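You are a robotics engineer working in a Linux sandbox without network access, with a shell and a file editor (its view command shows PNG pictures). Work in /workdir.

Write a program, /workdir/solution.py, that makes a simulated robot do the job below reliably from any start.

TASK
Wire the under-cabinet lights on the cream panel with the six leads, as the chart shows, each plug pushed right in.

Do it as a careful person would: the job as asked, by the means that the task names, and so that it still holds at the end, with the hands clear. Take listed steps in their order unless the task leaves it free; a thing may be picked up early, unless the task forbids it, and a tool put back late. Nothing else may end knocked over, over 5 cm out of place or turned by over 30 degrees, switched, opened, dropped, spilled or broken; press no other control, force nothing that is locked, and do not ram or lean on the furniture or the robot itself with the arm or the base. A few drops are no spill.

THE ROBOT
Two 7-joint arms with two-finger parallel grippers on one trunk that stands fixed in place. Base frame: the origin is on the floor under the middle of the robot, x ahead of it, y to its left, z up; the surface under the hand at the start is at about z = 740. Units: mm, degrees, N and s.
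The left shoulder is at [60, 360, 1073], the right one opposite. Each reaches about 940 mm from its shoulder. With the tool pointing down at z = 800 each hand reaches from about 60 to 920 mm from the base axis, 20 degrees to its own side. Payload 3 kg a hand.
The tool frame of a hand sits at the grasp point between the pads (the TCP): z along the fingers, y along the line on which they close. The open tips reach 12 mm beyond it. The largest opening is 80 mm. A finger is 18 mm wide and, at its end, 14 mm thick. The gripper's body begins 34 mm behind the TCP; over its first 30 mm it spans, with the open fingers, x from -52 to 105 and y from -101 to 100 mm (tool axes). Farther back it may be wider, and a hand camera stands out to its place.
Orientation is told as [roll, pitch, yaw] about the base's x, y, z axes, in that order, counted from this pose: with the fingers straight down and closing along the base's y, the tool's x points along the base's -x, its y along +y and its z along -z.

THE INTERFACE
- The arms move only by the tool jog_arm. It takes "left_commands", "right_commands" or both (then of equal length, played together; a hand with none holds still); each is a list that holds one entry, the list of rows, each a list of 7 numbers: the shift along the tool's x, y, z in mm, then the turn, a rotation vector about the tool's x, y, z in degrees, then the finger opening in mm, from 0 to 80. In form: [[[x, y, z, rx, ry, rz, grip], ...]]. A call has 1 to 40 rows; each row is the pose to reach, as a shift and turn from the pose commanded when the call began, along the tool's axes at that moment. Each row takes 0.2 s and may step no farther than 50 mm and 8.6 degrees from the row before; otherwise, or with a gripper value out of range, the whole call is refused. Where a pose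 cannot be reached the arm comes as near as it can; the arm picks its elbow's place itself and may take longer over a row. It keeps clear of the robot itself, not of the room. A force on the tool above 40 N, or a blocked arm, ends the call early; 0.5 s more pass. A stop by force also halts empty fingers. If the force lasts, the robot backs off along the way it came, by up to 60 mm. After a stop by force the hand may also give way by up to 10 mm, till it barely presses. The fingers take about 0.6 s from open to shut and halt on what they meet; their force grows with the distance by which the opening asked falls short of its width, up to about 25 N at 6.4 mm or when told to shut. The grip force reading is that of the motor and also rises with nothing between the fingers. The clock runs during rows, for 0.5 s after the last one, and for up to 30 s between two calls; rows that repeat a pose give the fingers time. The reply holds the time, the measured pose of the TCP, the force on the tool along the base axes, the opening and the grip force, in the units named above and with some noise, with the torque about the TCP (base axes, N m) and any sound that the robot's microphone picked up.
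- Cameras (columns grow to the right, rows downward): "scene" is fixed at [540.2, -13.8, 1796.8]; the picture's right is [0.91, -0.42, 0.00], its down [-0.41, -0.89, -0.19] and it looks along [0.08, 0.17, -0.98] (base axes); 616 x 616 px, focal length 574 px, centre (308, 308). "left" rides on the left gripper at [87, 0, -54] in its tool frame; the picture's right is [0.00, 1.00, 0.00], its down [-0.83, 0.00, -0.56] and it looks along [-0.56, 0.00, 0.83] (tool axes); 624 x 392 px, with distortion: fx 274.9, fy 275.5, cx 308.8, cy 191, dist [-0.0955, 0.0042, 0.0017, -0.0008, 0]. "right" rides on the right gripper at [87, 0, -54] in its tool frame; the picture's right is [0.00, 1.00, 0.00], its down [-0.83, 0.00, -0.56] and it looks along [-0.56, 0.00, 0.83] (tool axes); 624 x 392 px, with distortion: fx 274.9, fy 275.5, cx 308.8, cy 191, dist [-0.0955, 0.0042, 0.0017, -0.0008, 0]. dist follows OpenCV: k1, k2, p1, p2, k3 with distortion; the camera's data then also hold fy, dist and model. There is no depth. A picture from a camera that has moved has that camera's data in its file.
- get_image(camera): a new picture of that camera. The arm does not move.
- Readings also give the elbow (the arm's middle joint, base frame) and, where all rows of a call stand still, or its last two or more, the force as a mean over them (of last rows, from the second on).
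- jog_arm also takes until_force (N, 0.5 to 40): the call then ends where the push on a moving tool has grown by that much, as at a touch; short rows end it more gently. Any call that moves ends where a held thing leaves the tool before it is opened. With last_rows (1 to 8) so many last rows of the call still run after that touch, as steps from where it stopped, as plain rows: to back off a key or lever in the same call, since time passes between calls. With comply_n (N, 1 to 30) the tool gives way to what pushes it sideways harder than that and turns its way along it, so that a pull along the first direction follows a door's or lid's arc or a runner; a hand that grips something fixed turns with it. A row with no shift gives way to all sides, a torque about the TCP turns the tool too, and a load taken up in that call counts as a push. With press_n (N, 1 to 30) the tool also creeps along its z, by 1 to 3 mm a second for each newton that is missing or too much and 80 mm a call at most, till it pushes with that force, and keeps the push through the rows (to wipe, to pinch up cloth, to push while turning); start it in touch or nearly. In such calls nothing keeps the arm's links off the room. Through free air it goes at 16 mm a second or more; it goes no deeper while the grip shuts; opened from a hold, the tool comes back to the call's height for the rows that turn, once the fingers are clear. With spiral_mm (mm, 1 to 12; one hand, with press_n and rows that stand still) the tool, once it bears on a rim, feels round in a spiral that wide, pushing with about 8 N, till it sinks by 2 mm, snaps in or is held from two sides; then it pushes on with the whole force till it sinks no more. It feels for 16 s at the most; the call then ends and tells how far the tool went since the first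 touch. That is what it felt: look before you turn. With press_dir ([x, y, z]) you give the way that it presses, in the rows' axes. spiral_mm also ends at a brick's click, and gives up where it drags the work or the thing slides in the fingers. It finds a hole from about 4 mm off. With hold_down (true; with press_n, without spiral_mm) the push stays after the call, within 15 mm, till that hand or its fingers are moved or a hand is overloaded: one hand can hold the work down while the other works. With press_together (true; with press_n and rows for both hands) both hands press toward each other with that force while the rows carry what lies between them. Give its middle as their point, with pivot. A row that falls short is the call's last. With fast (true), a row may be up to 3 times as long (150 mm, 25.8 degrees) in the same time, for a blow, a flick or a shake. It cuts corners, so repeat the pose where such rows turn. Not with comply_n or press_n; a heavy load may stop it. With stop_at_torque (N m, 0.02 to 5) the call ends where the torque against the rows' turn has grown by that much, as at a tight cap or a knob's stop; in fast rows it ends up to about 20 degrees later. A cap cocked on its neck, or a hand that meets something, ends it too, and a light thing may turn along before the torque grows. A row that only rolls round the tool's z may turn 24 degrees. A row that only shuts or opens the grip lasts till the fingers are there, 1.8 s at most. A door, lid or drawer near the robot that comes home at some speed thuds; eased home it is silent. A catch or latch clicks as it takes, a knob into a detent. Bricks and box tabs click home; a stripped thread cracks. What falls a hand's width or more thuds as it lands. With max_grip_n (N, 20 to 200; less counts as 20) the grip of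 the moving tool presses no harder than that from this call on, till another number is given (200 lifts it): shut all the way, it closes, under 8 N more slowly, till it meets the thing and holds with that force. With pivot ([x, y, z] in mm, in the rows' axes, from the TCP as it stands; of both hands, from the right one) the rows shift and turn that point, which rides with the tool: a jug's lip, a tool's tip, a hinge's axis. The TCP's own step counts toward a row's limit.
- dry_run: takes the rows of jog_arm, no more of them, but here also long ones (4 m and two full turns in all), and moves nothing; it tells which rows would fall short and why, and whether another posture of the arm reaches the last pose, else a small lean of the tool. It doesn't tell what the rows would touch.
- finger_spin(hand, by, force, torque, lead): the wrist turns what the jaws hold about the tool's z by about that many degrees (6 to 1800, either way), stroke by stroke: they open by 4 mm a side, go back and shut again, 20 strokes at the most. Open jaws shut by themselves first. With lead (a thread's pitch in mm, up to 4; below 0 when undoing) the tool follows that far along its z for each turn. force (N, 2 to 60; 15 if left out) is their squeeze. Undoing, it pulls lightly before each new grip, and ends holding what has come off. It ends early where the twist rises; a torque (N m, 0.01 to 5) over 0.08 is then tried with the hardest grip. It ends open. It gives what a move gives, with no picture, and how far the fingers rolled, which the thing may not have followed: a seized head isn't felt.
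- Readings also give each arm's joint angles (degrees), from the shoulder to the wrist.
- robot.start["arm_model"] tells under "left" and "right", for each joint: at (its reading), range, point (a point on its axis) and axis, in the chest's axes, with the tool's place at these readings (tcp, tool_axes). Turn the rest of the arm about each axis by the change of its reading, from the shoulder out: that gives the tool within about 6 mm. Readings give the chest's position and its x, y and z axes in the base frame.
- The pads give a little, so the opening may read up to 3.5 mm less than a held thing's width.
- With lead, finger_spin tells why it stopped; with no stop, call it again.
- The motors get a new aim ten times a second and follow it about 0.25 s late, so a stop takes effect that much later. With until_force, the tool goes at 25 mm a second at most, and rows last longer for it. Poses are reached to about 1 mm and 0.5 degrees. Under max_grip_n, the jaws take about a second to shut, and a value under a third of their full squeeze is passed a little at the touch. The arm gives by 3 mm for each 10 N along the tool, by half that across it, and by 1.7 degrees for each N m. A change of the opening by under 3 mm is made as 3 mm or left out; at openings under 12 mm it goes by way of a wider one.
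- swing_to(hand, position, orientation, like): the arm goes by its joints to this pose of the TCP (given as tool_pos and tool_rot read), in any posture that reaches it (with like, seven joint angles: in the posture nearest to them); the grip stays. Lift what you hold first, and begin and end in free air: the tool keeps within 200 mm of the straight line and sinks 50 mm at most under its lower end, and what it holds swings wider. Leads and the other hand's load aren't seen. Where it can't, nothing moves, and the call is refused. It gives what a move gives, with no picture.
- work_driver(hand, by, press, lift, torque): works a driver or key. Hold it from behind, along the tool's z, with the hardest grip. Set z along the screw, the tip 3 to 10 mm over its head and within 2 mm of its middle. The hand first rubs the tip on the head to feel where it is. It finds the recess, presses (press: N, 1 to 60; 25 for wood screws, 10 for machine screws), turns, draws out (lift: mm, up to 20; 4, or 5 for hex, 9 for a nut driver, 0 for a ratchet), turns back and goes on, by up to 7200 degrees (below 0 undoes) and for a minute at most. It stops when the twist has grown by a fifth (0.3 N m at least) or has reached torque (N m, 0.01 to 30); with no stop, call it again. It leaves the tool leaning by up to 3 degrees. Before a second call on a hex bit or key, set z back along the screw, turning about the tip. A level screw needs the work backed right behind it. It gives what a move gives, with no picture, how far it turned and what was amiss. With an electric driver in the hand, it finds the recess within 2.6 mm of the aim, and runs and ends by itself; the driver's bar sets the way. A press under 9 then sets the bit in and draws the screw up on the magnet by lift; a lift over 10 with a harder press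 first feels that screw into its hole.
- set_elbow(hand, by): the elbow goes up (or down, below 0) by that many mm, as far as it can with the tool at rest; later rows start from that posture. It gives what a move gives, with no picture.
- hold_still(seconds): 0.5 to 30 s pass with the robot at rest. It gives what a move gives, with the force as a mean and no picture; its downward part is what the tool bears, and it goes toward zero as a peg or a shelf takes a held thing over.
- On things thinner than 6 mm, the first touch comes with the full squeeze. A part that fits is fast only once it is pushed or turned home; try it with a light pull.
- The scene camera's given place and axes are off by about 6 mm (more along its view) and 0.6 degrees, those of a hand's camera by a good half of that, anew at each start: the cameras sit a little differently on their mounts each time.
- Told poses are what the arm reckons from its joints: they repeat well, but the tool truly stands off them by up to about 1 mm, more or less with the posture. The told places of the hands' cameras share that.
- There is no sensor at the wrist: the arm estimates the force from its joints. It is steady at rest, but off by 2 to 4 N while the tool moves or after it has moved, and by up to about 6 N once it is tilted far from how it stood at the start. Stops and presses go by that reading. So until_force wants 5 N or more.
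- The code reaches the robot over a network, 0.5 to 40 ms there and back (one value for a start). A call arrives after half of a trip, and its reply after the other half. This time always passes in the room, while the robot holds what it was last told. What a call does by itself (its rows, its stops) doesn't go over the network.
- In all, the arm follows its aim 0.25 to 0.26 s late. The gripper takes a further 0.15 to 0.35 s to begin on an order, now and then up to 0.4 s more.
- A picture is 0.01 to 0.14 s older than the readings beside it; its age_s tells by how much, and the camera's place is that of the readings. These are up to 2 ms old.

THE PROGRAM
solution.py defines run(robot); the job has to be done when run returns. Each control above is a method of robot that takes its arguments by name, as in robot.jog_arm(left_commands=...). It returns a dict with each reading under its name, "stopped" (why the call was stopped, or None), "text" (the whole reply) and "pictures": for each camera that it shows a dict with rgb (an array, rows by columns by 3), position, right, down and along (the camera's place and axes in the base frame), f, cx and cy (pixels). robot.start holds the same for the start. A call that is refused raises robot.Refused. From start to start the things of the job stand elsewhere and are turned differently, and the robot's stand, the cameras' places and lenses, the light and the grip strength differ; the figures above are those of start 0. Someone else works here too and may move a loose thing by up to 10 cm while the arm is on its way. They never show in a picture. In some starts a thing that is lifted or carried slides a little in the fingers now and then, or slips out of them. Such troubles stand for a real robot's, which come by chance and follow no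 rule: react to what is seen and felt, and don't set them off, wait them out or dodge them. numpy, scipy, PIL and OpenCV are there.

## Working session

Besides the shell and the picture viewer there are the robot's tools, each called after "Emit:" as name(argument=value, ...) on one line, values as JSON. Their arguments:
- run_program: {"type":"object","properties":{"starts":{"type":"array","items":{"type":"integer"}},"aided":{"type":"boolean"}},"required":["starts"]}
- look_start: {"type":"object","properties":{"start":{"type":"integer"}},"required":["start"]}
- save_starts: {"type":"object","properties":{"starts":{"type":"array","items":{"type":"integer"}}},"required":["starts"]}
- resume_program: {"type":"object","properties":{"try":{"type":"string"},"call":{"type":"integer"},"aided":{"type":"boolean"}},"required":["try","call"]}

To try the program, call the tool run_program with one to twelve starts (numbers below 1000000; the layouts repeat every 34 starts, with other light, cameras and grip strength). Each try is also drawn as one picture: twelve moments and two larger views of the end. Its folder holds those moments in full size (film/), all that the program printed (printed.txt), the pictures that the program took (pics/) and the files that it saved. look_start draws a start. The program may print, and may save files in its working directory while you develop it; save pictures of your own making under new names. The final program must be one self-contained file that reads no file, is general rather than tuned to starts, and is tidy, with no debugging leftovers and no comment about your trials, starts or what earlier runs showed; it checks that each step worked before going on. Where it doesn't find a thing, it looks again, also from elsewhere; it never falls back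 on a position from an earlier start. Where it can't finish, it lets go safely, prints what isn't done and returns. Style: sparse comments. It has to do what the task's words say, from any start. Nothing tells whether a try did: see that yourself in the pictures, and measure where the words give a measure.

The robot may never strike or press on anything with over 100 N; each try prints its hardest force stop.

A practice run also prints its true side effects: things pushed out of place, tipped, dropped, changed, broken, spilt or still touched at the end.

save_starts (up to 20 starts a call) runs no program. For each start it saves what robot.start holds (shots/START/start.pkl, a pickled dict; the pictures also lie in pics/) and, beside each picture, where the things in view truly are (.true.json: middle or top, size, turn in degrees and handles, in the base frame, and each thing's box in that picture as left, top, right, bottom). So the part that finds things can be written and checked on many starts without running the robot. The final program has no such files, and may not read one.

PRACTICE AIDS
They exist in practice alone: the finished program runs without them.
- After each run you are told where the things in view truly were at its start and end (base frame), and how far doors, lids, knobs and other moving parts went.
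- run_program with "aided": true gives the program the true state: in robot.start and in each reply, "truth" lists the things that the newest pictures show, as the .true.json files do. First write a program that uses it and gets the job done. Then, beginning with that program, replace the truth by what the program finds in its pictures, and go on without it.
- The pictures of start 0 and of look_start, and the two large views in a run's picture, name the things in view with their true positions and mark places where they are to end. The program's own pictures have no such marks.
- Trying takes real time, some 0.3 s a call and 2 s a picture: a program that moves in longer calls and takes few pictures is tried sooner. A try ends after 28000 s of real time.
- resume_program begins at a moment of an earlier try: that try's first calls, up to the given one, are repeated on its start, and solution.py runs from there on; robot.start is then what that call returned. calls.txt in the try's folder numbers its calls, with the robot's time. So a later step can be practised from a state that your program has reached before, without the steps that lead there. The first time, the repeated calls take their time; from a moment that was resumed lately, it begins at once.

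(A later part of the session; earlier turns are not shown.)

```bash
cd /workdir && cat src/5_job.py
```

```text
OPEN = 30
STATIONS = {  # x, y, z in the panel's frame, pitch, yaw
    "left": [(-50, 95, 115, 0, 0), (-25, 245, 80, 35, 90), (-40, 130, 110, -30, 0), (-25, -25, 80, 22, -90), (-10, -30, 110, -38, -90)],
    "right": [(-70, -155, 105, -10, 0), (-35, -195, 85, 12, -70), (-45, -200, 80, -3, 90), (-30, -230, 110, -38, 90)],
}


class Job:
    def __init__(self, robot):
        self.robot = robot
        self.hands = self.left, self.right = Hand(robot, "left"), Hand(robot, "right")
        self.panel, self.plugs, self.active, self.views = None, [], None, []
        self.way_back = []

    def level(self, height):
        return self.panel.origin[2] + height

    def use(self, hand):
        """Parks the other hand, and brings this one up with its elbow on top."""
        if self.active is not hand:
            for other in self.hands:
                if other is not hand and self.active in (None, other):
                    self.park(other)
            self.active = hand
            if hand.panel_z:
                self.panel.origin[2] = hand.panel_z
        hand.rise(TABLE_Z + 180)
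        shoulder, _, roll = hand.read("joint angles")[:3]
        if abs(roll) > 40 or abs(shoulder) > 70 or hand.aim.origin[0] < 500:
            hand.rise(TABLE_Z + 250)
            hand.swing(np.array([620, 200 * hand.sign, TABLE_Z + 260]))

    def park(self, hand):
        hand.rise(TABLE_Z + 230)
        hand.go(pose([430, 430 * hand.sign, TABLE_Z + 260]))

    def overviews(self):
        yield View(self.robot.start["pictures"]["scene"])
        for hand, y in ((self.left, 250), (self.right, -100), (self.left, 500), (self.right, -400)):
            self.use(hand)
            hand.go(pose([640, y, TABLE_Z + 260]), grip=80, rest=1)
            yield hand.look()

    def locate_panel(self):
        for view in self.overviews():
            for self.panel in find_panels(view)[:2]:
                if all(map(self.calibrate, self.hands)):
                    return
        raise Trouble("the panel was not found")

    def calibrate(self, hand):
        """Looks at the sockets from several sides, to learn the panel's place and the camera's mount."""
        self.use(hand)
        views = []
        for *origin, pitch, yaw in STATIONS[hand.side]:
            hand.go(self.panel @ pose(origin, 0, pitch, yaw), grip=80, rest=1)
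            views.append(hand.look())
        closer = [frame for frame in find_panels(views[0]) if length(frame.origin - self.panel.origin) < 40]
        for guess in [self.panel, *closer]:
            panel, mount, seen = fit_panel(views, guess, np.zeros(6), (11, 7, 4, 2), [10, 10, 5, 2], [3, 3, 6, .4, .4, .4])
            if len(seen) >= 2.5 * len(views):
                self.panel, hand.mount, hand.panel_z = panel, mount, panel.origin[2]
                hand.white = panel_colour(views, panel)
                return True
        return False

    def find_leads(self):
        """Finds the twelve plugs and pairs them."""
        for hand, x, y in ((self.right, -205, -220), (self.left, -205, 200), (self.left, -235, 0),
                           (self.right, -250, -330), (self.left, -250, 330), (self.left, -150, 100)):
            self.use(hand)
            hand.go(self.panel @ pose([x, y, 175], 0, 10), rest=1)
            for colour, frame in spot_plugs(hand.look(), self.panel, hand.white):
                if all(length(frame.origin - p.frame.origin) > 18 for p in self.plugs):
                    self.plugs.append(Plug(colour, frame))
            if len(self.plugs) >= 12:
                break

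        def misfit(pair):
            a, b = (p.frame for p in pair)
            span = a.place([-21, 0, 0]) - b.place([-21, 0, 0])
            return abs(length(span) - CORD) / 100 + length(unit(span) - a.axes[:, 0]) + length(unit(span) + b.axes[:, 0])

        for a, b in sorted(itertools.combinations(self.plugs, 2), key=misfit):
            if a.colour == b.colour and not a.mate and not b.mate:
                a.mate, b.mate = b, a
        self.plugs = [p for p in self.plugs if p.mate]

    def survey(self, hand, point):
        """Two pictures of a place."""
        self.use(hand)
        out = bearing(point - hand.shoulder)
        views = []
        for behind, aside in ((130, -45), (60, 45)):
            eye = np.array([*point[:2], self.level(195)]) - behind * heading(out) + aside * hand.sign * heading(out + 90)
            tool = pose(eye, pitch=-10, yaw=out)
            hand.go(tool.shifted(-tool.axes @ CAMERA), grip=OPEN, rest=1)
            views.append(hand.look())
        return views

    def refine(self, views, colour, frame, slack):
        """Fits a plug to the pictures; one that lies about level on the board is taken to rest on it."""
        frame, quality = fit_plug(views, frame, colour, slack)
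        rest = resting(frame.origin, bearing(frame.axes[:, 0]), is_flat(frame), self.level(BOARD))
        if abs(rest.origin[2] - frame.origin[2]) < 2.8 and abs(frame.axes[2, 0]) < 0.15 and np.abs(frame.axes[2]).max() > 0.95:
            free = [3, 0, 3, 0, 6, 0] if is_flat(frame) else [3, 3, 0, 0, 0, 6]
            rest, rest_quality = fit_plug(views, rest, colour, free)
            if rest_quality > 0.5 * quality:
                return rest, quality
        return frame, quality

    def update(self, hand, views, wanted):
        """Brings the places of the loose plugs up to date; tells whether the wanted one was seen."""
        missing, found = [p for p in self.plugs if not p.socket], []
        for colour, rough in [spot for view in views[::-1] for spot in spot_plugs(view, self.panel, hand.white)]:
            same = [p for p in self.plugs if not p.socket and length(p.frame.origin - rough.origin) < 9]
            if same and same[0] is not wanted:
                missing = [p for p in missing if p is not same[0]]
            elif all(length(frame.origin - rough.origin) > 14 for _, frame in found):
                guesses = [resting(rough.origin, bearing(rough.axes[:, 0]), flat, self.level(BOARD)) for flat in (False, True)]
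                frame, quality = max((self.refine(views, colour, guess, [6, 6, 6, 20, 11, 11]) for guess in guesses), key=lambda fit: fit[1])
                if quality > 0.8:
                    found.append((colour, frame))
        cost = np.array([[np.sqrt(length(p.frame.origin - frame.origin)) + 6 * (not views[-1].shows(p.frame.origin)) + 2 * (p.colour != colour)
                          + 100 * ((p.colour == "red") != (colour == "red")) for p in missing] for colour, frame in found])
        seen = False
        for i, j in zip(*linear_sum_assignment(cost.reshape(len(found), len(missing)))):
            if cost[i, j] < 50:
                missing[j].frame = found[i][1]
                seen |= missing[j] is wanted
        return seen

    def within_reach(self, hand, point):
        """This hand if it reaches the point, else the nearer one."""
        return hand if length((point - hand.shoulder)[:2]) < 770 else min(self.hands, key=lambda h: length(point - h.shoulder))

    def locate(self, hand, plug):
        """Looks for a plug, by this hand if it can; returns the hand that saw it."""
        for shift in ((0, 0), (-40, 110), (-40, -110)):
            point = plug.frame.origin + self.panel.axes @ [*shift, 0]
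            looker = self.within_reach(hand, point)
            self.views = self.survey(looker, point)
            if self.update(looker, self.views, plug):
                return looker
        raise Trouble(f"a {plug.colour} plug was not found")

    def obstacles(self, moved):
        """Boxes that the hand must not touch, and boxes around the cords that rise from the sockets."""
        def box(x0, x1, y0, y1, z1, z0=-80):
            return self.panel.nudged([(x0 + x1) / 2, (y0 + y1) / 2, (z0 + z1) / 2, 0, 0, 0]), np.array([x1 - x0, y1 - y0, z1 - z0]) / 2

        hard, soft = [box(*block) for block in BLOCKS] + [box(-600, 400, -900, 900, BOARD)], []
        for plug in self.plugs:
            if plug.socket:
                x, y = SOCKETS[plug.socket]
                hard += [box(x - 8, x + 8, y - 8, y + 8, 26, 0), box(x - 3, x + 3, y - 3, y + 3, 34, 0)]
                soft.append(box(x - 12, x + 12, y - 12, y + 12, 100, 34))
            elif plug is not moved:
                hard.append((plug.frame, BODY + [9, 1, 0]))
        return hard, soft

    def pose_cost(self, hand, tool, opening, obstacles):
        stretch = hand.stretch(tool)
        if stretch > 712 or hand.twist(tool) > 155:
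            return np.inf
        hard, soft = (clearance(tool, opening, boxes) for boxes in obstacles)
        return np.inf if hard < 1.5 else max(0, 7 - hard) ** 2 + max(0, 10 - soft) / 2 + max(0, stretch - 690) / 3

    def best_lean(self, hand, plug, hold, socket, obstacles):
        flat = abs(hold.axes[1, 2]) > 0.7
        leans = range(60, 271, 15) if plug.colour != "white" else [180] if flat else [90, 270]
        mouth, options = socket_at(self.panel, socket), []
        for lean in bearing(self.panel.axes[:, 0]) + np.array(leans):
            cost = self.pose_cost(hand, seated(hold, mouth, lean), 26 if flat else 22, obstacles)
            options.append((cost + 2 * heading(lean) @ unit(plug.mate.frame.origin - mouth) + 2, lean))
        return min(options)

    def socket_grasps(self, hand, plug, socket, obstacles):
        """The grasps that leave room at the socket, each with its cost."""
        options = []
        for angle, back in itertools.product((36, 38, 41, 45, 50), (21, 24)):
            hold = squeezed(Grasp(angle, back).tool(plug.frame), plug.frame, is_flat(plug.frame))
            cost = self.best_lean(hand, plug, hold, socket, obstacles)[0] + abs(angle - 42) / 4 + (back - 21) / 2
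            options.append((cost, Grasp(angle, back)))
        return sorted((option for option in options if option[0] < np.inf), key=first)

    def best_grasp(self, hand, frame, grasps, obstacles, rolls=(0, -6, 6)):
        options = [(cost + abs(roll) / 2, replace(grasp, roll=roll)) for cost, grasp in grasps for roll in rolls]
        options = [(cost + self.pose_cost(hand, grasp.tool(frame), OPEN, obstacles), grasp) for cost, grasp in options]
        return min(options, key=first, default=(np.inf, None))

    def free_places(self, plug):
        """Places on the board for the plug, clear of the other leads and easy on its own cord; each with its cost."""
        anchor, others = plug.mate.frame.origin, [p for p in self.plugs if not p.socket and p not in (plug, plug.mate)]
        low, high = (205, 250) if plug.mate.socket else (270, 330)
        for x, y, bend in itertools.product(range(-245, -120, 15), range(-390, 391, 15), range(-48, 49, 12)):
            spot = self.panel.place([x, y, 0])
            if low < length((spot - anchor)[:2]) < high:
                frame = resting(spot, bearing(spot - anchor) + bend, is_flat(plug.frame), self.level(BOARD))
                line = frame.place([[along, 0, 0] for along in (25, 0, -25, -50)])[:, :2]
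                gap = min([40, *(segment_distance(line, p.frame.place([25, 0, 0])[:2], p.mate.frame.origin[:2]).min() for p in others)])
                yield 40 - gap + length(spot - plug.frame.origin) / 40 + abs(bend) / 6, frame

    def plan_move(self, hand, mover, plug, grasps, obstacles):
        """How `mover` takes the plug from above, where it lays it, and how `hand` takes it there."""
        steep = [((90 - angle) / 5 + 10 * flip, Grasp(angle, 15, 0, flip)) for angle in (90, 70, 55) for flip in (False, True)]
        steep = [(cost + self.pose_cost(mover, grasp.tool(plug.frame), OPEN, obstacles), grasp) for cost, grasp in steep]
        best = np.inf, None, None, None
        for place_cost, frame in sorted(self.free_places(plug), key=first):
            if place_cost < best[0]:
                cost, grasp = self.best_grasp(hand, frame, grasps[:4], obstacles, rolls=(0,))
                if place_cost + cost < best[0]:
                    extra, lift = self.best_grasp(mover, frame, steep, obstacles, rolls=(0,))
                    best = min(best, (place_cost + cost + extra / 2, lift, frame, grasp), key=first)
        return best

    def see(self, hand, plug, views):
        """Measures the plug once more, with a new picture."""
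        frame, quality = self.refine([*views, hand.look()], plug.colour, plug.frame, [4, 4, 4, 10, 8, 8])
        if quality < 0.7:
            raise Trouble("the plug is no longer where it was")
        plug.frame = frame

    def pick(self, hand, plug, grasp):
        above = grasp.tool(plug.frame).shifted(45 * UP)
        if not hand.go(above.shifted(80 * UP), above, grip=OPEN, rest=1):
            raise Trouble("the plug is out of reach")
        self.see(hand, plug, self.views)
        hand.go(grasp.tool(plug.frame).shifted(15 * UP), step=15)
        return self.take(hand, plug, grasp.tool(plug.frame))

    def take(self, hand, plug, tool):
        """Closes on the plug and lifts it; returns its frame in the tool's."""
        if not hand.move(tool, step=4, rest=1, until_force=10) and length(hand.tool.origin - tool.origin) > 2.5:
            raise Trouble("the fingers met something on the way down")
        self.way_back = [tool.shifted(70 * UP), tool]
        hand.move(grip=0, rest=1)
        width, flat = hand.read("opening"), is_flat(plug.frame)
        if abs(width - 2 * BODY[2 if flat else 1] + 0.7) > 1.3:
            raise Trouble(f"the fingers closed to {width:.1f} mm")
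        hold = squeezed(hand.tool, plug.frame, flat)
        hand.go(hand.aim.shifted(40 * UP), step=15, rest=1)
        return hold

    def put_down(self, hand, tool, opening):
        hand.go(tool.shifted(12 * UP), step=20)
        hand.move(tool, step=3, rest=1, until_force=9)
        hand.move(grip=opening, rest=1)

    def move_plug(self, hand, plug, lift, frame):
        """Carries the plug to a better place, and leaves it loose between the fingers."""
        self.pick(hand, plug, lift)
        hand.go(lift.tool(frame).shifted(35 * UP), step=25)
        plug.frame = frame
        self.put_down(hand, lift.tool(frame), hand.read("opening") + 5)

    def regrasp(self, hand, plug, lift, grasp):
        """Tilts the hand about the plug, which the fingers keep from springing round, and takes it anew."""
        view = hand.look()
        way = [Grasp(*numbers).tool(plug.frame) for numbers in np.linspace((lift.angle, lift.back), (grasp.angle, grasp.back), 4)]
        hand.go(*way, swing=5, rest=1)
        self.see(hand, plug, [view])
        plug.frame = hand.tool @ squeezed(hand.tool, plug.frame, is_flat(plug.frame))
        return self.take(hand, plug, grasp.tool(plug.frame))

    def check_hold(self, hand, plug, hold):
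        """Looks at the plug between the pads; returns its frame in the tool's, as the camera sees it sideways."""
        slack = [3, 1, 1, 0.1, 3, 1] if abs(hold.axes[1, 1]) > 0.7 else [3, 1, 1, 0.1, 1, 3]
        frame, quality = fit_plug([hand.look()], hand.tool @ hold, plug.colour, slack)
        seen = hand.tool.inverse() @ frame
        if quality < 0.6 or abs(hold.local(seen.origin)[0]) > 3.5 or seen.axes[:, 0] @ hold.axes[:, 0] < 0.985:
            raise Trouble("the plug has shifted between the fingers")
        return hold.shifted(np.clip(seen.origin * [0, 1, 0], -1.5, 1.5))

    def push_home(self, hand, seat):
        """Pushes ever harder, giving way sideways, till the plug snaps in."""
        for _ in range(12):
            force = hand.read("contact_force")
            if "snap" in hand.heard and force[2] > 8 or length(force) > 34 or hand.tool.origin[2] < seat.origin[2] - 5:
                break
            aside = force * [1, 1, 0]
            aside *= 0.15 * max(0, 1 - 3 / max(length(aside), 1))
            hand.move(hand.aim.shifted(aside - UP * np.clip((37 - length(force)) / 5, 1, 4)), step=1.5, rest=1)
        depth = hand.tool.origin[2] - seat.origin[2]
        hand.move(hand.tool)
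        return "snap" in hand.heard and abs(depth) < 5

    def insert(self, hand, plug, hold, socket, bias):
        hold = self.check_hold(hand, plug, hold)
        cost, lean = self.best_lean(hand, plug, hold, socket, self.obstacles(plug))
        if cost == np.inf:
            raise Trouble("no room to insert the plug as it is held")
        seat = seated(hold, socket_at(self.panel, socket), lean)
        hover = seat.shifted(75 * UP)
        stage = Frame(self.panel.place([-125, *self.panel.local(hover.origin)[1:]]), hover.axes)
        hand.go(hand.aim.shifted(30 * UP), stage, step=25)
        self.way_back.insert(0, stage)
        views = []
        for spot in (hover, seat.shifted(40 * UP)):
            if not hand.go(spot, step=20, rest=2):
                raise Trouble("the socket is out of reach")
            views.append(hand.look())
        self.panel = fit_panel(views, self.panel, hand.mount, (7, 3), [4, 4, 0.5, 0.3], np.full(6, 1e-3))[0]
        seat = seated(hold, socket_at(self.panel, socket) + bias * heading(lean), lean)
        nose = NOSE[plug.colour]
        hand.go(seat.shifted((nose + 5) * UP), step=12, rest=2)
        hand.heard = ""
        hand.move(seat.shifted(-1 * UP), step=1.5, until_force=7)
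        if hand.tool.origin[2] - seat.origin[2] > 5:
            hand.jog([hand.aim] * 5, press_n=15, spiral_mm=4, press_dir=(-UP @ hand.aim.axes).tolist())
            hand.aim = hand.tool
        if not self.push_home(hand, seat):
            raise Trouble("the plug did not snap in")
        plug.socket, plug.frame = socket, hand.tool @ hold
        hand.move(grip=hand.read("opening") + 11, rest=1)
        hand.go(hand.aim.nudged([0, 0, -45, 0, 0, 0]), step=15)
        hand.rise(self.level(170))
        pull = (plug.mate.frame.origin - plug.frame.origin) * [1, 1, 0]
        if not plug.mate.socket and length(pull) > SPAN:
            plug.mate.frame = plug.mate.frame.shifted(pull * (SPAN / length(pull) - 1))

    def let_go(self, hand):
        """Lays a held plug back where it was taken."""
        if hand.grip == 0 and hand.read("opening") > 5:
            *way, tool = self.way_back
            if len(way) > 1:
                hand.go(hand.at_height(way[0].origin[2]), *way, step=20)
            self.put_down(hand, tool, OPEN)
        hand.move(grip=max(hand.grip, OPEN))
        hand.rise(self.level(140))

    def choose(self, socket):
        """The free end of the lead from the partner socket, else the left end of the unused lead nearest the panel."""
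        for plug in self.plugs:
            if plug.socket == PARTNER[socket]:
                return plug.mate
        unused = [p for p in self.plugs if p.colour == COLOUR[socket] and not p.socket and not p.mate.socket]
        if not unused:
            raise Trouble(f"no {COLOUR[socket]} lead was found")
        plug = max(unused, key=lambda p: self.panel.local((p.frame.origin + p.mate.frame.origin) / 2)[0])
        return max(plug, plug.mate, key=lambda p: self.panel.local(p.frame.origin)[1])

    def attempt(self, socket, failures):
        hand, plug = self.right if socket.endswith("PUCK") else self.left, self.choose(socket)
        mover = self.locate(hand, plug)
        obstacles = self.obstacles(plug)
        grasps = self.socket_grasps(hand, plug, socket, obstacles)
        cost, grasp = self.best_grasp(hand, plug.frame, grasps, obstacles) if mover is hand else (np.inf, None)
        cost += 25 * (failures % 3 == 2)
        detour = self.plan_move(hand, mover, plug, grasps, obstacles) if cost > 20 else [np.inf]
        if detour[0] + 5 < cost:
            _, lift, frame, grasp = detour
            self.move_plug(mover, plug, lift, frame)
            if mover is not hand or lift.flip:
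                return self.let_go(mover)
            hold = self.regrasp(hand, plug, lift, grasp)
        elif cost < np.inf:
            hold = self.pick(hand, plug, grasp)
        else:
            raise Trouble("no room to take the plug")
        self.insert(hand, plug, hold, socket, bias=(0, 0, 2, -2)[failures % 4])

    def connect(self, socket):
        for failures in range(7):
            if socket in self.filled():
                return
            try:
                self.attempt(socket, failures)
            except Trouble as trouble:
                print(f"{socket}: {trouble}")
                self.let_go(self.active)

    def filled(self):
        return {plug.socket for plug in self.plugs}

    def work(self):
        self.locate_panel()
        self.find_leads()
        for socket in ORDER:
            self.connect(socket)
        self.park(self.active)


def run(robot):
    Job(robot).work()
```

```bash
cd /workdir && cat src/2_vision.py; cat wrap.py; cat build.sh; cat exp1.py; cat lg.sh
```

```text
class View:
    """A picture with its camera; `mount` corrects the told place of the camera."""

    def __init__(self, picture, mount=np.zeros(6)):
        self.rgb = picture["rgb"].astype(np.float32)
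        self.told = Frame(picture["position"], np.column_stack([picture[k] for k in ("right", "down", "along")]))
        self.eye = self.told.nudged(mount)
        self.focal = np.array([picture["f"], picture.get("fy", picture["f"])])
        self.centre = np.array([picture["cx"], picture["cy"]])
        self.dist = np.array(picture.get("dist", np.zeros(5)), float)

    def project(self, points, eye=None):
        p = (eye or self.eye).local(points)
        x, y = (np.clip(p[..., i] / np.maximum(p[..., 2], 1), -1.6, 1.6) for i in (0, 1))
        k1, k2, p1, p2, k3 = self.dist
        r = x * x + y * y
        s = 1 + r * (k1 + r * (k2 + r * k3))
        bent = [x * s + 2 * p1 * x * y + p2 * (r + 2 * x * x), y * s + p1 * (r + 2 * y * y) + 2 * p2 * x * y]
        return np.stack(bent, -1) * self.focal + self.centre

    def rays(self, pixels):
        flat = cv2.undistortPoints(((pixels - self.centre) / self.focal)[:, None], np.eye(3), self.dist)[:, 0]
        return unit(np.column_stack([flat, np.ones(len(flat))])) @ self.eye.axes.T

    def sample(self, image, points):
        uv = self.project(points).astype(np.float32)
        return cv2.remap(image, uv[..., 0], uv[..., 1], cv2.INTER_LINEAR)

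    def shows(self, points, margin=8):
        """Inside the picture, and above the rows that the fingers fill."""
        uv = self.project(points)
        limit = [self.rgb.shape[1] - margin, self.centre[1] + 0.24 * self.focal[1]]
        return (uv > margin).all(-1) & (uv < limit).all(-1)

    def tint(self, colour):
        """About 0 on wood, lit or shaded, and about 1 on a lead of this colour."""
        r, g, b = cv2.GaussianBlur(self.rgb, (0, 0), 0.5).transpose(2, 0, 1)
        wood = (r > 1.08 * g) & (r < 1.7 * g) & (g > 1.15 * b) & (g < 2.2 * b) & (r > 25)
        if wood.sum() < 500:
            return np.zeros_like(r)
        level = np.median(r[wood])
        if colour == "red":
            return (r - np.median(r[wood] / g[wood]) * g) / (0.6 * level)
        return (b - np.median(b[wood] / r[wood]) * r) / (0.5 * level)


def grid(frame, xs, ys, z=0.0):
    """Points of a level plane of the frame; rows follow xs, columns ys."""
    x, y = np.meshgrid(xs, ys, indexing="ij")
    return frame.place(np.stack([x, y, np.full_like(x, z, dtype=float)], -1))


def find_panels(view):
    """Rough frames that the panel may have, from its yellow splitter and blue dimmer; the likeliest first."""
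    points = grid(Frame([0, 0, TABLE_Z - TABLE], np.eye(3)), np.arange(300, 1100, 2), np.arange(-700, 800, 2))
    r, g, b = np.log(view.sample(cv2.GaussianBlur(view.rgb, (0, 0), 1), points) + 4).transpose(2, 0, 1)
    lit, sallow = g > np.log(40), 2.4 * g - 1.4 * r - b
    if not lit.any():
        return []
    yellow = lit & (sallow > np.median(sallow[lit]) + 0.11) & (r > g)
    blue = lit & (b - r > 0.11) & (b - r < 0.8) & (b > g)
    blobs = []
    for mask, long in ((yellow, 160), (blue, 130)):
        mask = cv2.morphologyEx(mask.astype(np.uint8), cv2.MORPH_CLOSE, np.ones((5, 5)))
        mask = cv2.morphologyEx(mask, cv2.MORPH_OPEN, np.ones((7, 7)))
        rects = [cv2.minAreaRect(c) for c in cv2.findContours(mask, cv2.RETR_EXTERNAL, cv2.CHAIN_APPROX_SIMPLE)[0]]
        blobs.append([points[round(v), round(u)] for (u, v), size, _ in rects
                      if -25 < 2 * max(size) - long < 60 and 35 < 2 * min(size) < 115])
    apart, frames = DIMMER_MIDDLE[1] - SPLITTER_MIDDLE[1], []
    for splitter, dimmer in sorted(itertools.product(*blobs), key=lambda pair: abs(length(pair[1] - pair[0]) - apart)):
        angle = bearing(dimmer - splitter) - 90
        if abs(length(dimmer - splitter) - apart) < 25 and abs(angle) < 45:
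            axes = turn(UP * angle)
            frames.append(Frame((splitter + dimmer) / 2 - axes @ [0, SPLITTER_MIDDLE[1] + apart / 2, 0], axes))
    return frames


def find_hole(view, panel, name, gate):
    """Pixel of a socket's mouth within `gate` of where the panel's frame puts it, or None."""
    spot = Frame(socket_at(panel, name), panel.axes)
    sight = view.eye.origin - spot.origin
    if length(sight) > 270 or sight[2] < 0.3 * length(sight) or not view.shows(spot.origin):
        return None
    half, cell = np.array(HOLE[COLOUR[name]]) / 2, 0.25
    reach = np.ceil((half + 3) / cell)
    inner = grid(Frame(np.zeros(3), np.eye(3)), *(np.arange(-n, n + 1) * cell for n in reach))[..., :2]
    edge = box_distance(inner, half) if COLOUR[name] == "white" else length(inner) - half[0]
    shape = np.tanh(edge / 0.7).astype(np.float32)
    slack = int(gate / cell)
    patch = view.sample(view.rgb.max(2), grid(spot, *(np.arange(-n - slack, n + slack + 1) * cell for n in reach)))
    match = cv2.matchTemplate(patch, shape, cv2.TM_CCOEFF_NORMED)
    i, j = np.unravel_index(match.argmax(), match.shape)
    under = patch[i:i + shape.shape[0], j:j + shape.shape[1]]
    if match[i, j] < 0.8 or not 0 < min(i, j) <= max(i, j) < 2 * slack or under[edge < -1].mean() > 0.8 * under[edge > 1.5].mean():
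        return None
    peak = [k + (a - c) / (2 * (a - 2 * b + c)) for k, (a, b, c) in ((i, match[i - 1:i + 2, j]), (j, match[i, j - 1:j + 2]))]
    return view.project(spot.place([*((np.array(peak) - slack) * cell), 0]))


def fit_panel(views, panel, mount, gates, panel_slack, mount_slack):
    """Fits the panel (x, y, z, turn) and the camera's mount to the sockets in view."""
    x, errors = np.zeros(10), np.zeros((0, 2))

    def unpack(x):
        return panel.nudged([*x[:3], 0, 0, x[3]]), mount + x[4:]

    def misses(x):
        frame, fix = unpack(x)
        eyes = {view: view.told.nudged(fix) for view in views}
        return np.array([view.project(socket_at(frame, name), eyes[view]) - uv for view, name, uv in seen])

    for gate in gates:
        frame, fix = unpack(x)
        for view in views:
            view.eye = view.told.nudged(fix)
        seen = [(view, name, find_hole(view, frame, name, gate)) for view in views for name in SOCKETS]
        seen = [s for s in seen if s[2] is not None]
        if not seen:
            return panel, mount, []
        slack = np.r_[panel_slack, mount_slack]
        x = slack * least_squares(lambda w: np.r_[softened(misses(w * slack).ravel() / 0.3), w], x / slack).x
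        errors = length(misses(x))
    return *unpack(x), [name for (_, name, _), e in zip(seen, errors) if e < 1.5]


def softened(residuals):
    """Residuals whose squares grow only as the logarithm, so that outliers count little."""
    return np.sign(residuals) * np.sqrt(4 * np.log1p(residuals ** 2 / 4))


def plug_distance(points):
    """Signed distance to the body and its strain relief, in the plug's frame."""
    body = box_distance(points, BODY - ROUND) - ROUND
    back = -points[..., 0] - BODY[0]
    relief = np.maximum(length(points[..., 1:]) - 3.5 + back / 8, np.abs(back - 3) - 5)
    return np.minimum(body, relief)


def outline(view, plug, colour):
    """Rays through the edges that the lead's colour has around the plug."""
    corners = view.project(plug.place(list(itertools.product((-27, 20), (-13, 13), (-14, 14)))))
    low = np.maximum(corners.min(0), 0).astype(int)
    high = np.minimum(corners.max(0), view.rgb.shape[1::-1]).astype(int)
    if (high - low).min() < 8:
        return np.zeros((0, 3))
    crop = cv2.resize(view.tint(colour)[low[1]:high[1], low[0]:high[0]], None, fx=4, fy=4, interpolation=cv2.INTER_CUBIC)
    disc = cv2.getStructuringElement(cv2.MORPH_ELLIPSE, (17, 17))
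    top, bottom = cv2.dilate(crop, disc), cv2.erode(crop, disc)
    contours = cv2.findContours((crop > (top + bottom) / 2).astype(np.uint8), cv2.RETR_LIST, cv2.CHAIN_APPROX_NONE)[0]
    u, v = np.concatenate([np.zeros((0, 2), int), *(c[::4, 0] for c in contours)]).T
    sharp = (top[v, u] > 0.35) & (bottom[v, u] < 0.5 * top[v, u])
    sharp &= (np.minimum(u, v) > 0) & (u < crop.shape[1] - 1) & (v < crop.shape[0] - 1)
    pixels = (np.column_stack([u, v])[sharp] + 0.5) / 4 - 0.5 + low
    return view.rays(pixels) if len(pixels) else np.zeros((0, 3))


def fit_plug(views, plug, colour, slack, gates=(5, 2.5, 1.2)):
    """Fits the plug's shape to its outlines. Returns its frame and the worst view's share of matched outline."""
    rays = [outline(view, plug, colour) for view in views]
    eyes = np.concatenate([np.tile(view.eye.origin, (len(r), 1)) for view, r in zip(views, rays)])
    owner = np.concatenate([np.full(len(r), i) for i, r in enumerate(rays)])
    rays, slack, w = np.concatenate(rays), np.asarray(slack, float), np.zeros(6)
    if len(rays) < 20:
        return plug, 0.0

    def grazes(frame):
        """Where each ray comes nearest to the plug, and how near."""
        depth = ((frame.origin - eyes) * rays).sum(1)[:, None] + np.arange(-20, 20, 0.7)
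        points = eyes[:, None] + depth[..., None] * rays[:, None]
        gaps = plug_distance(frame.local(points))
        return points[np.arange(len(rays)), gaps.argmin(1)], gaps.min(1)

    for gate in np.repeat(gates, 2):
        frame = plug.nudged(w * slack)
        points, gaps = grazes(frame)
        x, across = frame.local(points)[:, 0], length(frame.local(points)[:, 1:])
        used = (np.abs(gaps) < gate) & (x > -20) & ((x < 12) | (across > 4.5))
        if used.sum() < 20:
            return plug, 0.0
        normals = np.stack([plug_distance(frame.local(points[used] + d)) - plug_distance(frame.local(points[used] - d))
                            for d in 0.7 * np.eye(3)], -1)
        normals = unit(normals - rays[used] * (normals * rays[used]).sum(1, keepdims=True) + 1e-9) @ frame.axes
        slopes = -np.column_stack([normals, np.radians(np.cross(frame.local(points[used]), normals))]) * slack
        weights = 1 / (0.3 * gate) / np.hypot(1, gaps[used] / (0.3 * gate))
        w = w + np.linalg.lstsq(np.r_[slopes * weights[:, None], np.eye(6)], np.r_[-gaps[used] * weights, -w], rcond=None)[0]
    frame = plug.nudged(w * slack)
    points, gaps = grazes(frame)
    on_body = (np.abs(gaps) < 0.6) & (np.abs(frame.local(points)[:, 0]) < 12)
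    return frame, min((on_body & (owner == i)).sum() / (0.85 * 48 * view.focal[0] / length(view.eye.origin - frame.origin))
                      for i, view in enumerate(views))


def panel_colour(views, panel):
    """The colour of the panel's bare middle strip, as a reference for white."""
    points = grid(panel, np.arange(-46, -36, 2), np.arange(-170, 340, 4), PANEL_TOP)
    return np.median(np.concatenate([view.sample(view.rgb, points)[view.shows(points)] for view in views]), 0)


def hidden_by_panel(view, panel):
    mask = np.zeros(view.rgb.shape[:2], np.uint8)
    for x0, x1, y0, y1, top in BLOCKS:
        cuts = np.linspace(y0 - 1.5, y1 + 1.5, 2 + int((y1 - y0) / 60))
        for ys in zip(cuts, cuts[1:]):
            uv = view.project(panel.place(list(itertools.product((x0 - 1.5, x1 + 1.5), ys, (max(top - 24, BOARD), top)))))
            cv2.fillConvexPoly(mask, cv2.convexHull(uv.round().astype(np.int32)), 1)
    return mask


def spot_plugs(view, panel, white):
    """Colours and rough frames of the plugs that lie beside the panel."""
    middle = panel.local(view.eye.origin + 230 * view.eye.axes[:, 2])
    points = grid(panel, np.arange(-330, 160.0), middle[1] + np.arange(-330, 330.0), BOARD + BODY[2])
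    sight = view.eye.origin - points
    good = view.shows(points) & (sight[..., 2] > 0.6 * length(sight))
    beside = view.sample(hidden_by_panel(view, panel), points) == 0
    r, g, b = view.sample(cv2.GaussianBlur(view.rgb, (0, 0), 0.6) / white.astype(np.float32), points).transpose(2, 0, 1)
    angles, found = np.arange(0, 360, 4), []
    spokes = np.array([heading(a)[:2] for a in angles])[:, None] * np.arange(14, 37)[:, None]
    for colour, mask in (("red", (r > 1.75 * g + 0.03)), ("white", (b > 0.85 * r + 0.01) & beside)):
        mask = (mask & good).astype(np.uint8)
        bodies = cv2.morphologyEx(mask, cv2.MORPH_OPEN, cv2.getStructuringElement(cv2.MORPH_ELLIPSE, (9, 9)))
        count, labels, stats, centres = cv2.connectedComponentsWithStats(bodies)
        soft = cv2.GaussianBlur(mask.astype(np.float32), (0, 0), 1.5)
        for k in range(1, count):
            j, i, wide, tall, area = stats[k]
            near = np.s_[max(i - 4, 0):i + tall + 4, max(j - 4, 0):j + wide + 4]
            if not 200 < area < 1000 or max(wide, tall) > 52 or not good[near].all():
                continue
            at = (centres[k][::-1] + spokes).astype(np.float32)
            cord = cv2.remap(soft, at[..., 1], at[..., 0], cv2.INTER_LINEAR).mean(1)
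            if cord.max() < 0.35:
                continue
            shade = np.percentile(r[labels == k], 80) / np.percentile(r[near][mask[near] == 0], 60)
            origin = points[round(centres[k][1]), round(centres[k][0])]
            found.append(("grey" if colour == "white" and shade < 1.53 else colour,
                          Frame(origin, panel.axes @ turn(UP * (angles[cord.argmax()] + 180)))))
    return found




# ---- practice wrapper ----
import pickle, time, traceback
np.set_printoptions(suppress=True, precision=1, linewidth=250)
_log = open("log.txt", "w"); _ev = []; _st = {"n": 0, "t": 0, "truth": {}, "t0": time.time()}
def LOG(*a):
    print(f"[{_st['n']} {_st['t']:.0f}s]", *a, file=_log, flush=True)
def _d(p):
    n = p.axes[:, 0]; side = unit(np.cross(UP, n) + 1e-9)
    return f"{p.origin} yaw {bearing(n):.1f} el {np.degrees(np.arcsin(np.clip(n[2],-1,1))):.1f} roll {np.degrees(np.arctan2(p.axes[:,1]@np.cross(n,side),p.axes[:,1]@side)):.1f}"
def _h(p):
    return f"{p.origin} ang {np.degrees(np.arctan2(p.axes[0,0],p.axes[2,0])):.1f}"
class _Proxy:
    def __init__(s, r):
        s.r = r; s.start = r.start; s.Refused = r.Refused; s.last = r.start
    def __getattr__(s, name):
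        def call(**kw):
            out = getattr(s.r, name)(**kw); _st["n"] += 1
            if name == "get_image":
                pic = out["pictures"][kw["camera"]]; pic["n"] = _st["n"]
                _ev.append(("pic", _st["n"], kw["camera"], {k: v for k, v in s.last.items() if k not in ("pictures", "text", "truth", "arm_model")}, out.get("truth")))
                LOG("PIC", kw["camera"])
            elif name == "dry_run":
                LOG("DRY", {k: v for k, v in out.items() if k != "pictures"})
            else:
                s.last = out; _st["t"] = out["time_s"]
                h = kw.get("hand") or ("left" if "left_commands" in kw else "right")
                rows = kw.get(h + "_commands", [[]])[0]
                LOG("  ", name[:3], h[0], len(rows), {k: v for k, v in kw.items() if "comm" not in k and k != "press_dir"} or "", out[h + "_tool_pos"], out[h + "_tool_rot"], "F", out[h + "_contact_force"], "o", out[h + "_opening"],
                    "q", np.round(out[h + "_joint angles"]).astype(int).tolist(), (out["stopped"] or "")[:90], out.get("heard", ""), out.get(f"the {h} tool went since the first touch", ""))
            return out
        return call
def _trace(owner, name, show):
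    f = owner[name] if isinstance(owner, dict) else getattr(owner, name)
    def g(*a, **k):
        t = time.process_time(); out = f(*a, **k)
        LOG(name, show(a, out), f"({time.process_time()-t:.1f})")
        return out
    owner.__setitem__(name, g) if isinstance(owner, dict) else setattr(owner, name, g)
_vi = View.__init__
def _view(s, picture, *a):
    _vi(s, picture, *a); s.n = picture.get("n", 0)
View.__init__ = _view
def _fp(a, o):
    _ev.append(("fit", [v.n for v in a[0]], a[2], (a[1].origin, a[1].axes), (o[0].origin, o[0].axes), o[1]))
    return f"{[v.n for v in a[0]]} {a[2]} {_d(o[0])} q {o[1]:.2f}"
def _pp(a, o):
    _ev.append(("panel", [v.n for v in a[0]], (o[0].origin.copy(), o[0].axes), o[1]))
    return f"{o[0].origin} {bearing(o[0].axes[:,0]):.2f} {np.round(o[1],2).tolist()} {len(o[2])} {o[2] if len(o[2])<8 else ''}"
def _ch(a, o):
    _ev.append(("hold", _st["n"], a[2].colour, (a[3].origin, a[3].axes)))
    return f"{_h(a[3])} -> y {o.origin[1]:.1f}"
_trace(globals(), "fit_plug", _fp)
_trace(globals(), "fit_panel", _pp)
_trace(Job, "check_hold", _ch)
_trace(Job, "refine", lambda a, o: f"{a[2]} {_d(o[0])} q {o[1]:.2f}")
_trace(Job, "locate", lambda a, o: f"{o.side} {_d(a[2].frame)}")
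_trace(Job, "plan_move", lambda a, o: f"{o[0]:.1f} {_d(o[2]) if o[1] else None} {o[1]} {o[3]}")
_trace(Job, "push_home", lambda a, o: f"{o} off {a[1].tool.origin - a[2].origin}")
_trace(Job, "find_leads", lambda a, o: " | ".join(f"{p.colour} {p.frame.origin[:2]}" for p in a[0].plugs))
_bg = Job.best_grasp
def _best(s, hand, frame, grasps, obstacles, **k):
    o = _bg(s, hand, frame, grasps, obstacles, **k)
    if not k: LOG("PLAN", f"{o[0]:.1f}", o[1], "seat", [round(float(g[0]), 1) for g in grasps[:1]])
    return o
Job.best_grasp = _best
_ins = Job.insert
def _insert(s, hand, plug, hold, socket, bias):
    cost, lean = s.best_lean(hand, plug, hold, socket, s.obstacles(plug))
    LOG("INSERT", socket, "lean", round(lean), round(cost, 1)); n0 = _st["n"]
    try: _ins(s, hand, plug, hold, socket, bias)
    except Trouble: hand.look(); raise
    off = plug.frame.place([13, 0, 0]) - socket_at(s.panel, socket)
    LOG("DONE", socket, "lean/side/z", np.array([off @ heading(lean), off @ heading(lean + 90), off[2]]), f"real {time.time()-_st['t0']:.0f}")
    _ev.append(("done", n0, _st["n"], socket, (hold.origin, hold.axes)))
    if SCENES: s.robot.get_image(camera="scene")
Job.insert = _insert
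SCENES = False
_con = Job.connect
def _connect(s, socket):
    LOG("==== CONNECT", socket); _con(s, socket)
    if socket not in s.filled(): print("FAILED", socket); raise KeyboardInterrupt
Job.connect = _connect
_ti = Trouble.__init__
def _trouble(s, m): _ti(s, m); LOG("TROUBLE", m)
Trouble.__init__ = _trouble
_run = run
def run(robot):
    try:
        _run(_Proxy(robot))
    except KeyboardInterrupt: pass
    except Exception:
        LOG(traceback.format_exc()); print(traceback.format_exc()[-600:])
    pickle.dump(_ev, open("ev.pkl", "wb"))
cd /workdir; cat src/[0-9]*.py > solution.py; [ "$1" = final ] || cat wrap.py >> solution.py; python3 -c "import solution" ; rm -f log.txt

def _truth(robot, h):
    out = robot.get_image(camera=h.side)
    t = min((t for t in out["truth"] if "plug" in t["name"]), key=lambda t: length(np.array(t["centre"]) - h.tool.origin))
    LOG("TRUTH", t["centre"], t["tilt"], t["yaw"], t["foot_top_z"], "tool", h.tool.origin)
def _run(robot):
    h = Hand(robot, "right"); h.grip = 0
    frame = resting([661.0, -85.5], -93.5, False, 747)
    lift, grasp = Grasp(90, 15), Grasp(41, 21)
    _truth(robot, h)
    if MODE == "cage":
        h.move(grip=15.3); h.move(grip=GAP, rest=1)
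        _truth(robot, h)
        h.go(*[Grasp(*n).tool(frame) for n in np.linspace((90, 15), (41, 21), 4)], swing=5, rest=1)
    else:
        c = h.aim.place([0, 0, 8]); side = h.aim.axes[:, 1]
        poses = [Frame(c, turn(side * a)) @ Frame(-c, np.eye(3)) @ h.aim for a in [0, 0, 0, 0, *np.linspace(0, -49, 13)[1:], -49, -49]]
        LOG(h.numbers(poses[-1]))
        h.jog(poses, press_n=GAP, press_dir=(-UP @ h.aim.axes).tolist()); h.aim = h.tool
    _truth(robot, h)
    h.move(grip=0, rest=1)
    h.go(h.aim.shifted(30 * UP), step=15, rest=1)
    _truth(robot, h)
# sh lg.sh run [from to]  : brief log, or full log between two calls
if [ -n "$2" ]; then awk -v a=$2 -v b=$3 '{n=substr($1,2)+0; if(n>=a&&n<=b) print}' runs/$1/log.txt | grep -v "fit_plug" | sed 's/stopped in row/STOP/; s/ (left hand)//; s/ (right hand)//' | cut -c1-${W:-210}
else grep -v "   jog\|PIC\|fit_plug\|refine\|   swi\|check_hold\|push_home True\|fit_panel\|CONNECT\|find_leads" runs/$1/log.txt | sed 's/Grasp(angle=//; s/, flip=False)//; s/ el -*0.0 roll -*0.0//' | cut -c1-170; fi
```

View /workdir/start0/pics/000_scene.png

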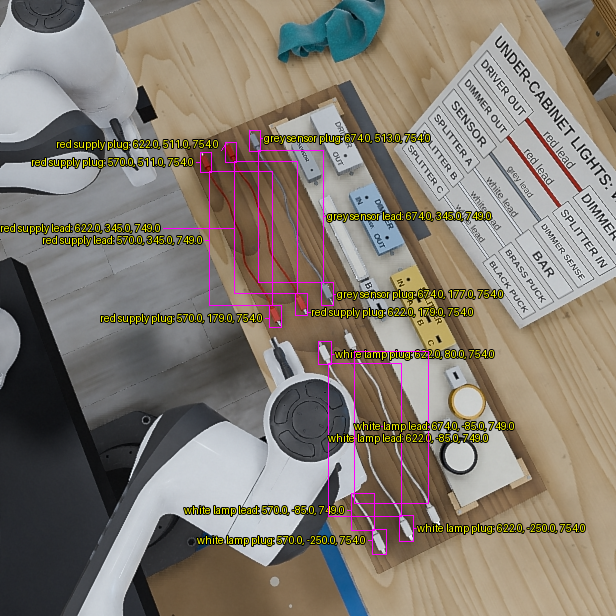

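```bash
cd /workdir && cat ed.py && cat t10.py | head -60; nproc; cat dev.py | head -40
```

```text
def sub(f,a,b):
    s=open(f).read(); assert s.count(a)==1,(f,a,s.count(a)); open(f,'w').write(s.replace(a,b))
def between(f,a,b,new):
    s=open(f).read(); i=s.index(a); j=s.index(b,i); open(f,'w').write(s[:i]+new+s[j:])
J='/workdir/src/5_job.py'; H='/workdir/src/3_hand.py'; P='/workdir/src/4_plan.py'; V='/workdir/src/2_vision.py'; K='/workdir/src/1_head.py'; W='/workdir/wrap.py'
from dev import *
for s in (0,4):
    st=L(f'shots/{s}/start.pkl')
    class R: start=st
    j=Job(R); print(st['chest position'], [t['centre'] for t in json.load(open(glob.glob(f'shots/{s}/pics/*scene.true.json')[0]))['things'][:1]] if 0 else '')
    P=find_panel(View(st['pictures']['scene'])); print(P.origin)
    P=Frame([815,135+(50 if P.origin[1]>165 else -50 if P.origin[1]<105 else 0),779],np.eye(3))
    for h,S in zip(j.hands,([(-50, 95, 115, 0, 0), (-25, 245, 80, 35, 90), (-40, 130, 110, -30, 0), (-25, -25, 80, 22, -90), (-10, -30, 110, -38, -90)],[(-70, -155, 105, -10, 0), (-28, -185, 85, 20, -70), (-30, -185, 80, 5, 90), (-30, -230, 110, -38, 90)])):
        print(h.shoulder,[round(h.stretch(P@pose(o,0,p,y))) for *o,p,y in S])
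2
import pickle,time,sys,glob,json
exec(''.join(open(f).read() for f in sorted(glob.glob('/workdir/src/[0-9]*.py'))))
np.set_printoptions(suppress=True,precision=2,linewidth=200)
L=lambda f: pickle.load(open(f,'rb'))
from mont import mont
def desc(p):
    n=p.axes[:,0]; side=unit(np.cross(UP,n)); 
    return f"{p.origin} yaw {bearing(n):.1f} el {np.degrees(np.arcsin(n[2])):.1f} roll {np.degrees(np.arctan2(p.axes[:,1]@np.cross(n,side),p.axes[:,1]@side)):.1f}"
def draw(view,plug,colour=None,s=5,half=55):
    c=view.project(plug.origin); lo=np.round(c-half).astype(int)
    im=cv2.warpAffine(view.rgb[...,::-1].astype(np.uint8),np.array([[s,0,-lo[0]*s],[0,s,-lo[1]*s]],float),(2*half*s,2*half*s),flags=cv2.INTER_CUBIC)
    K=np.array(list(itertools.product((-1,1),repeat=3)))*BODY
    uv=(view.project(plug.place(K))-lo)*s
    for i in range(8):
        for j in range(i):
            if (K[i]!=K[j]).sum()==1: cv2.line(im,tuple(uv[i].astype(int).tolist()),tuple(uv[j].astype(int).tolist()),(0,255,0),1)
    a=(view.project(plug.place([[13,0,0],[22,0,0]]))-lo)*s
    cv2.line(im,tuple(a[0].astype(int).tolist()),tuple(a[1].astype(int).tolist()),(0,255,255),1)
    if colour:
        r=outline(view,plug,colour)
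        for u in (view.project(view.eye.origin+100*r)-lo)*s: cv2.circle(im,tuple(u.astype(int).tolist()),1,(255,0,255),-1)
    return im
```

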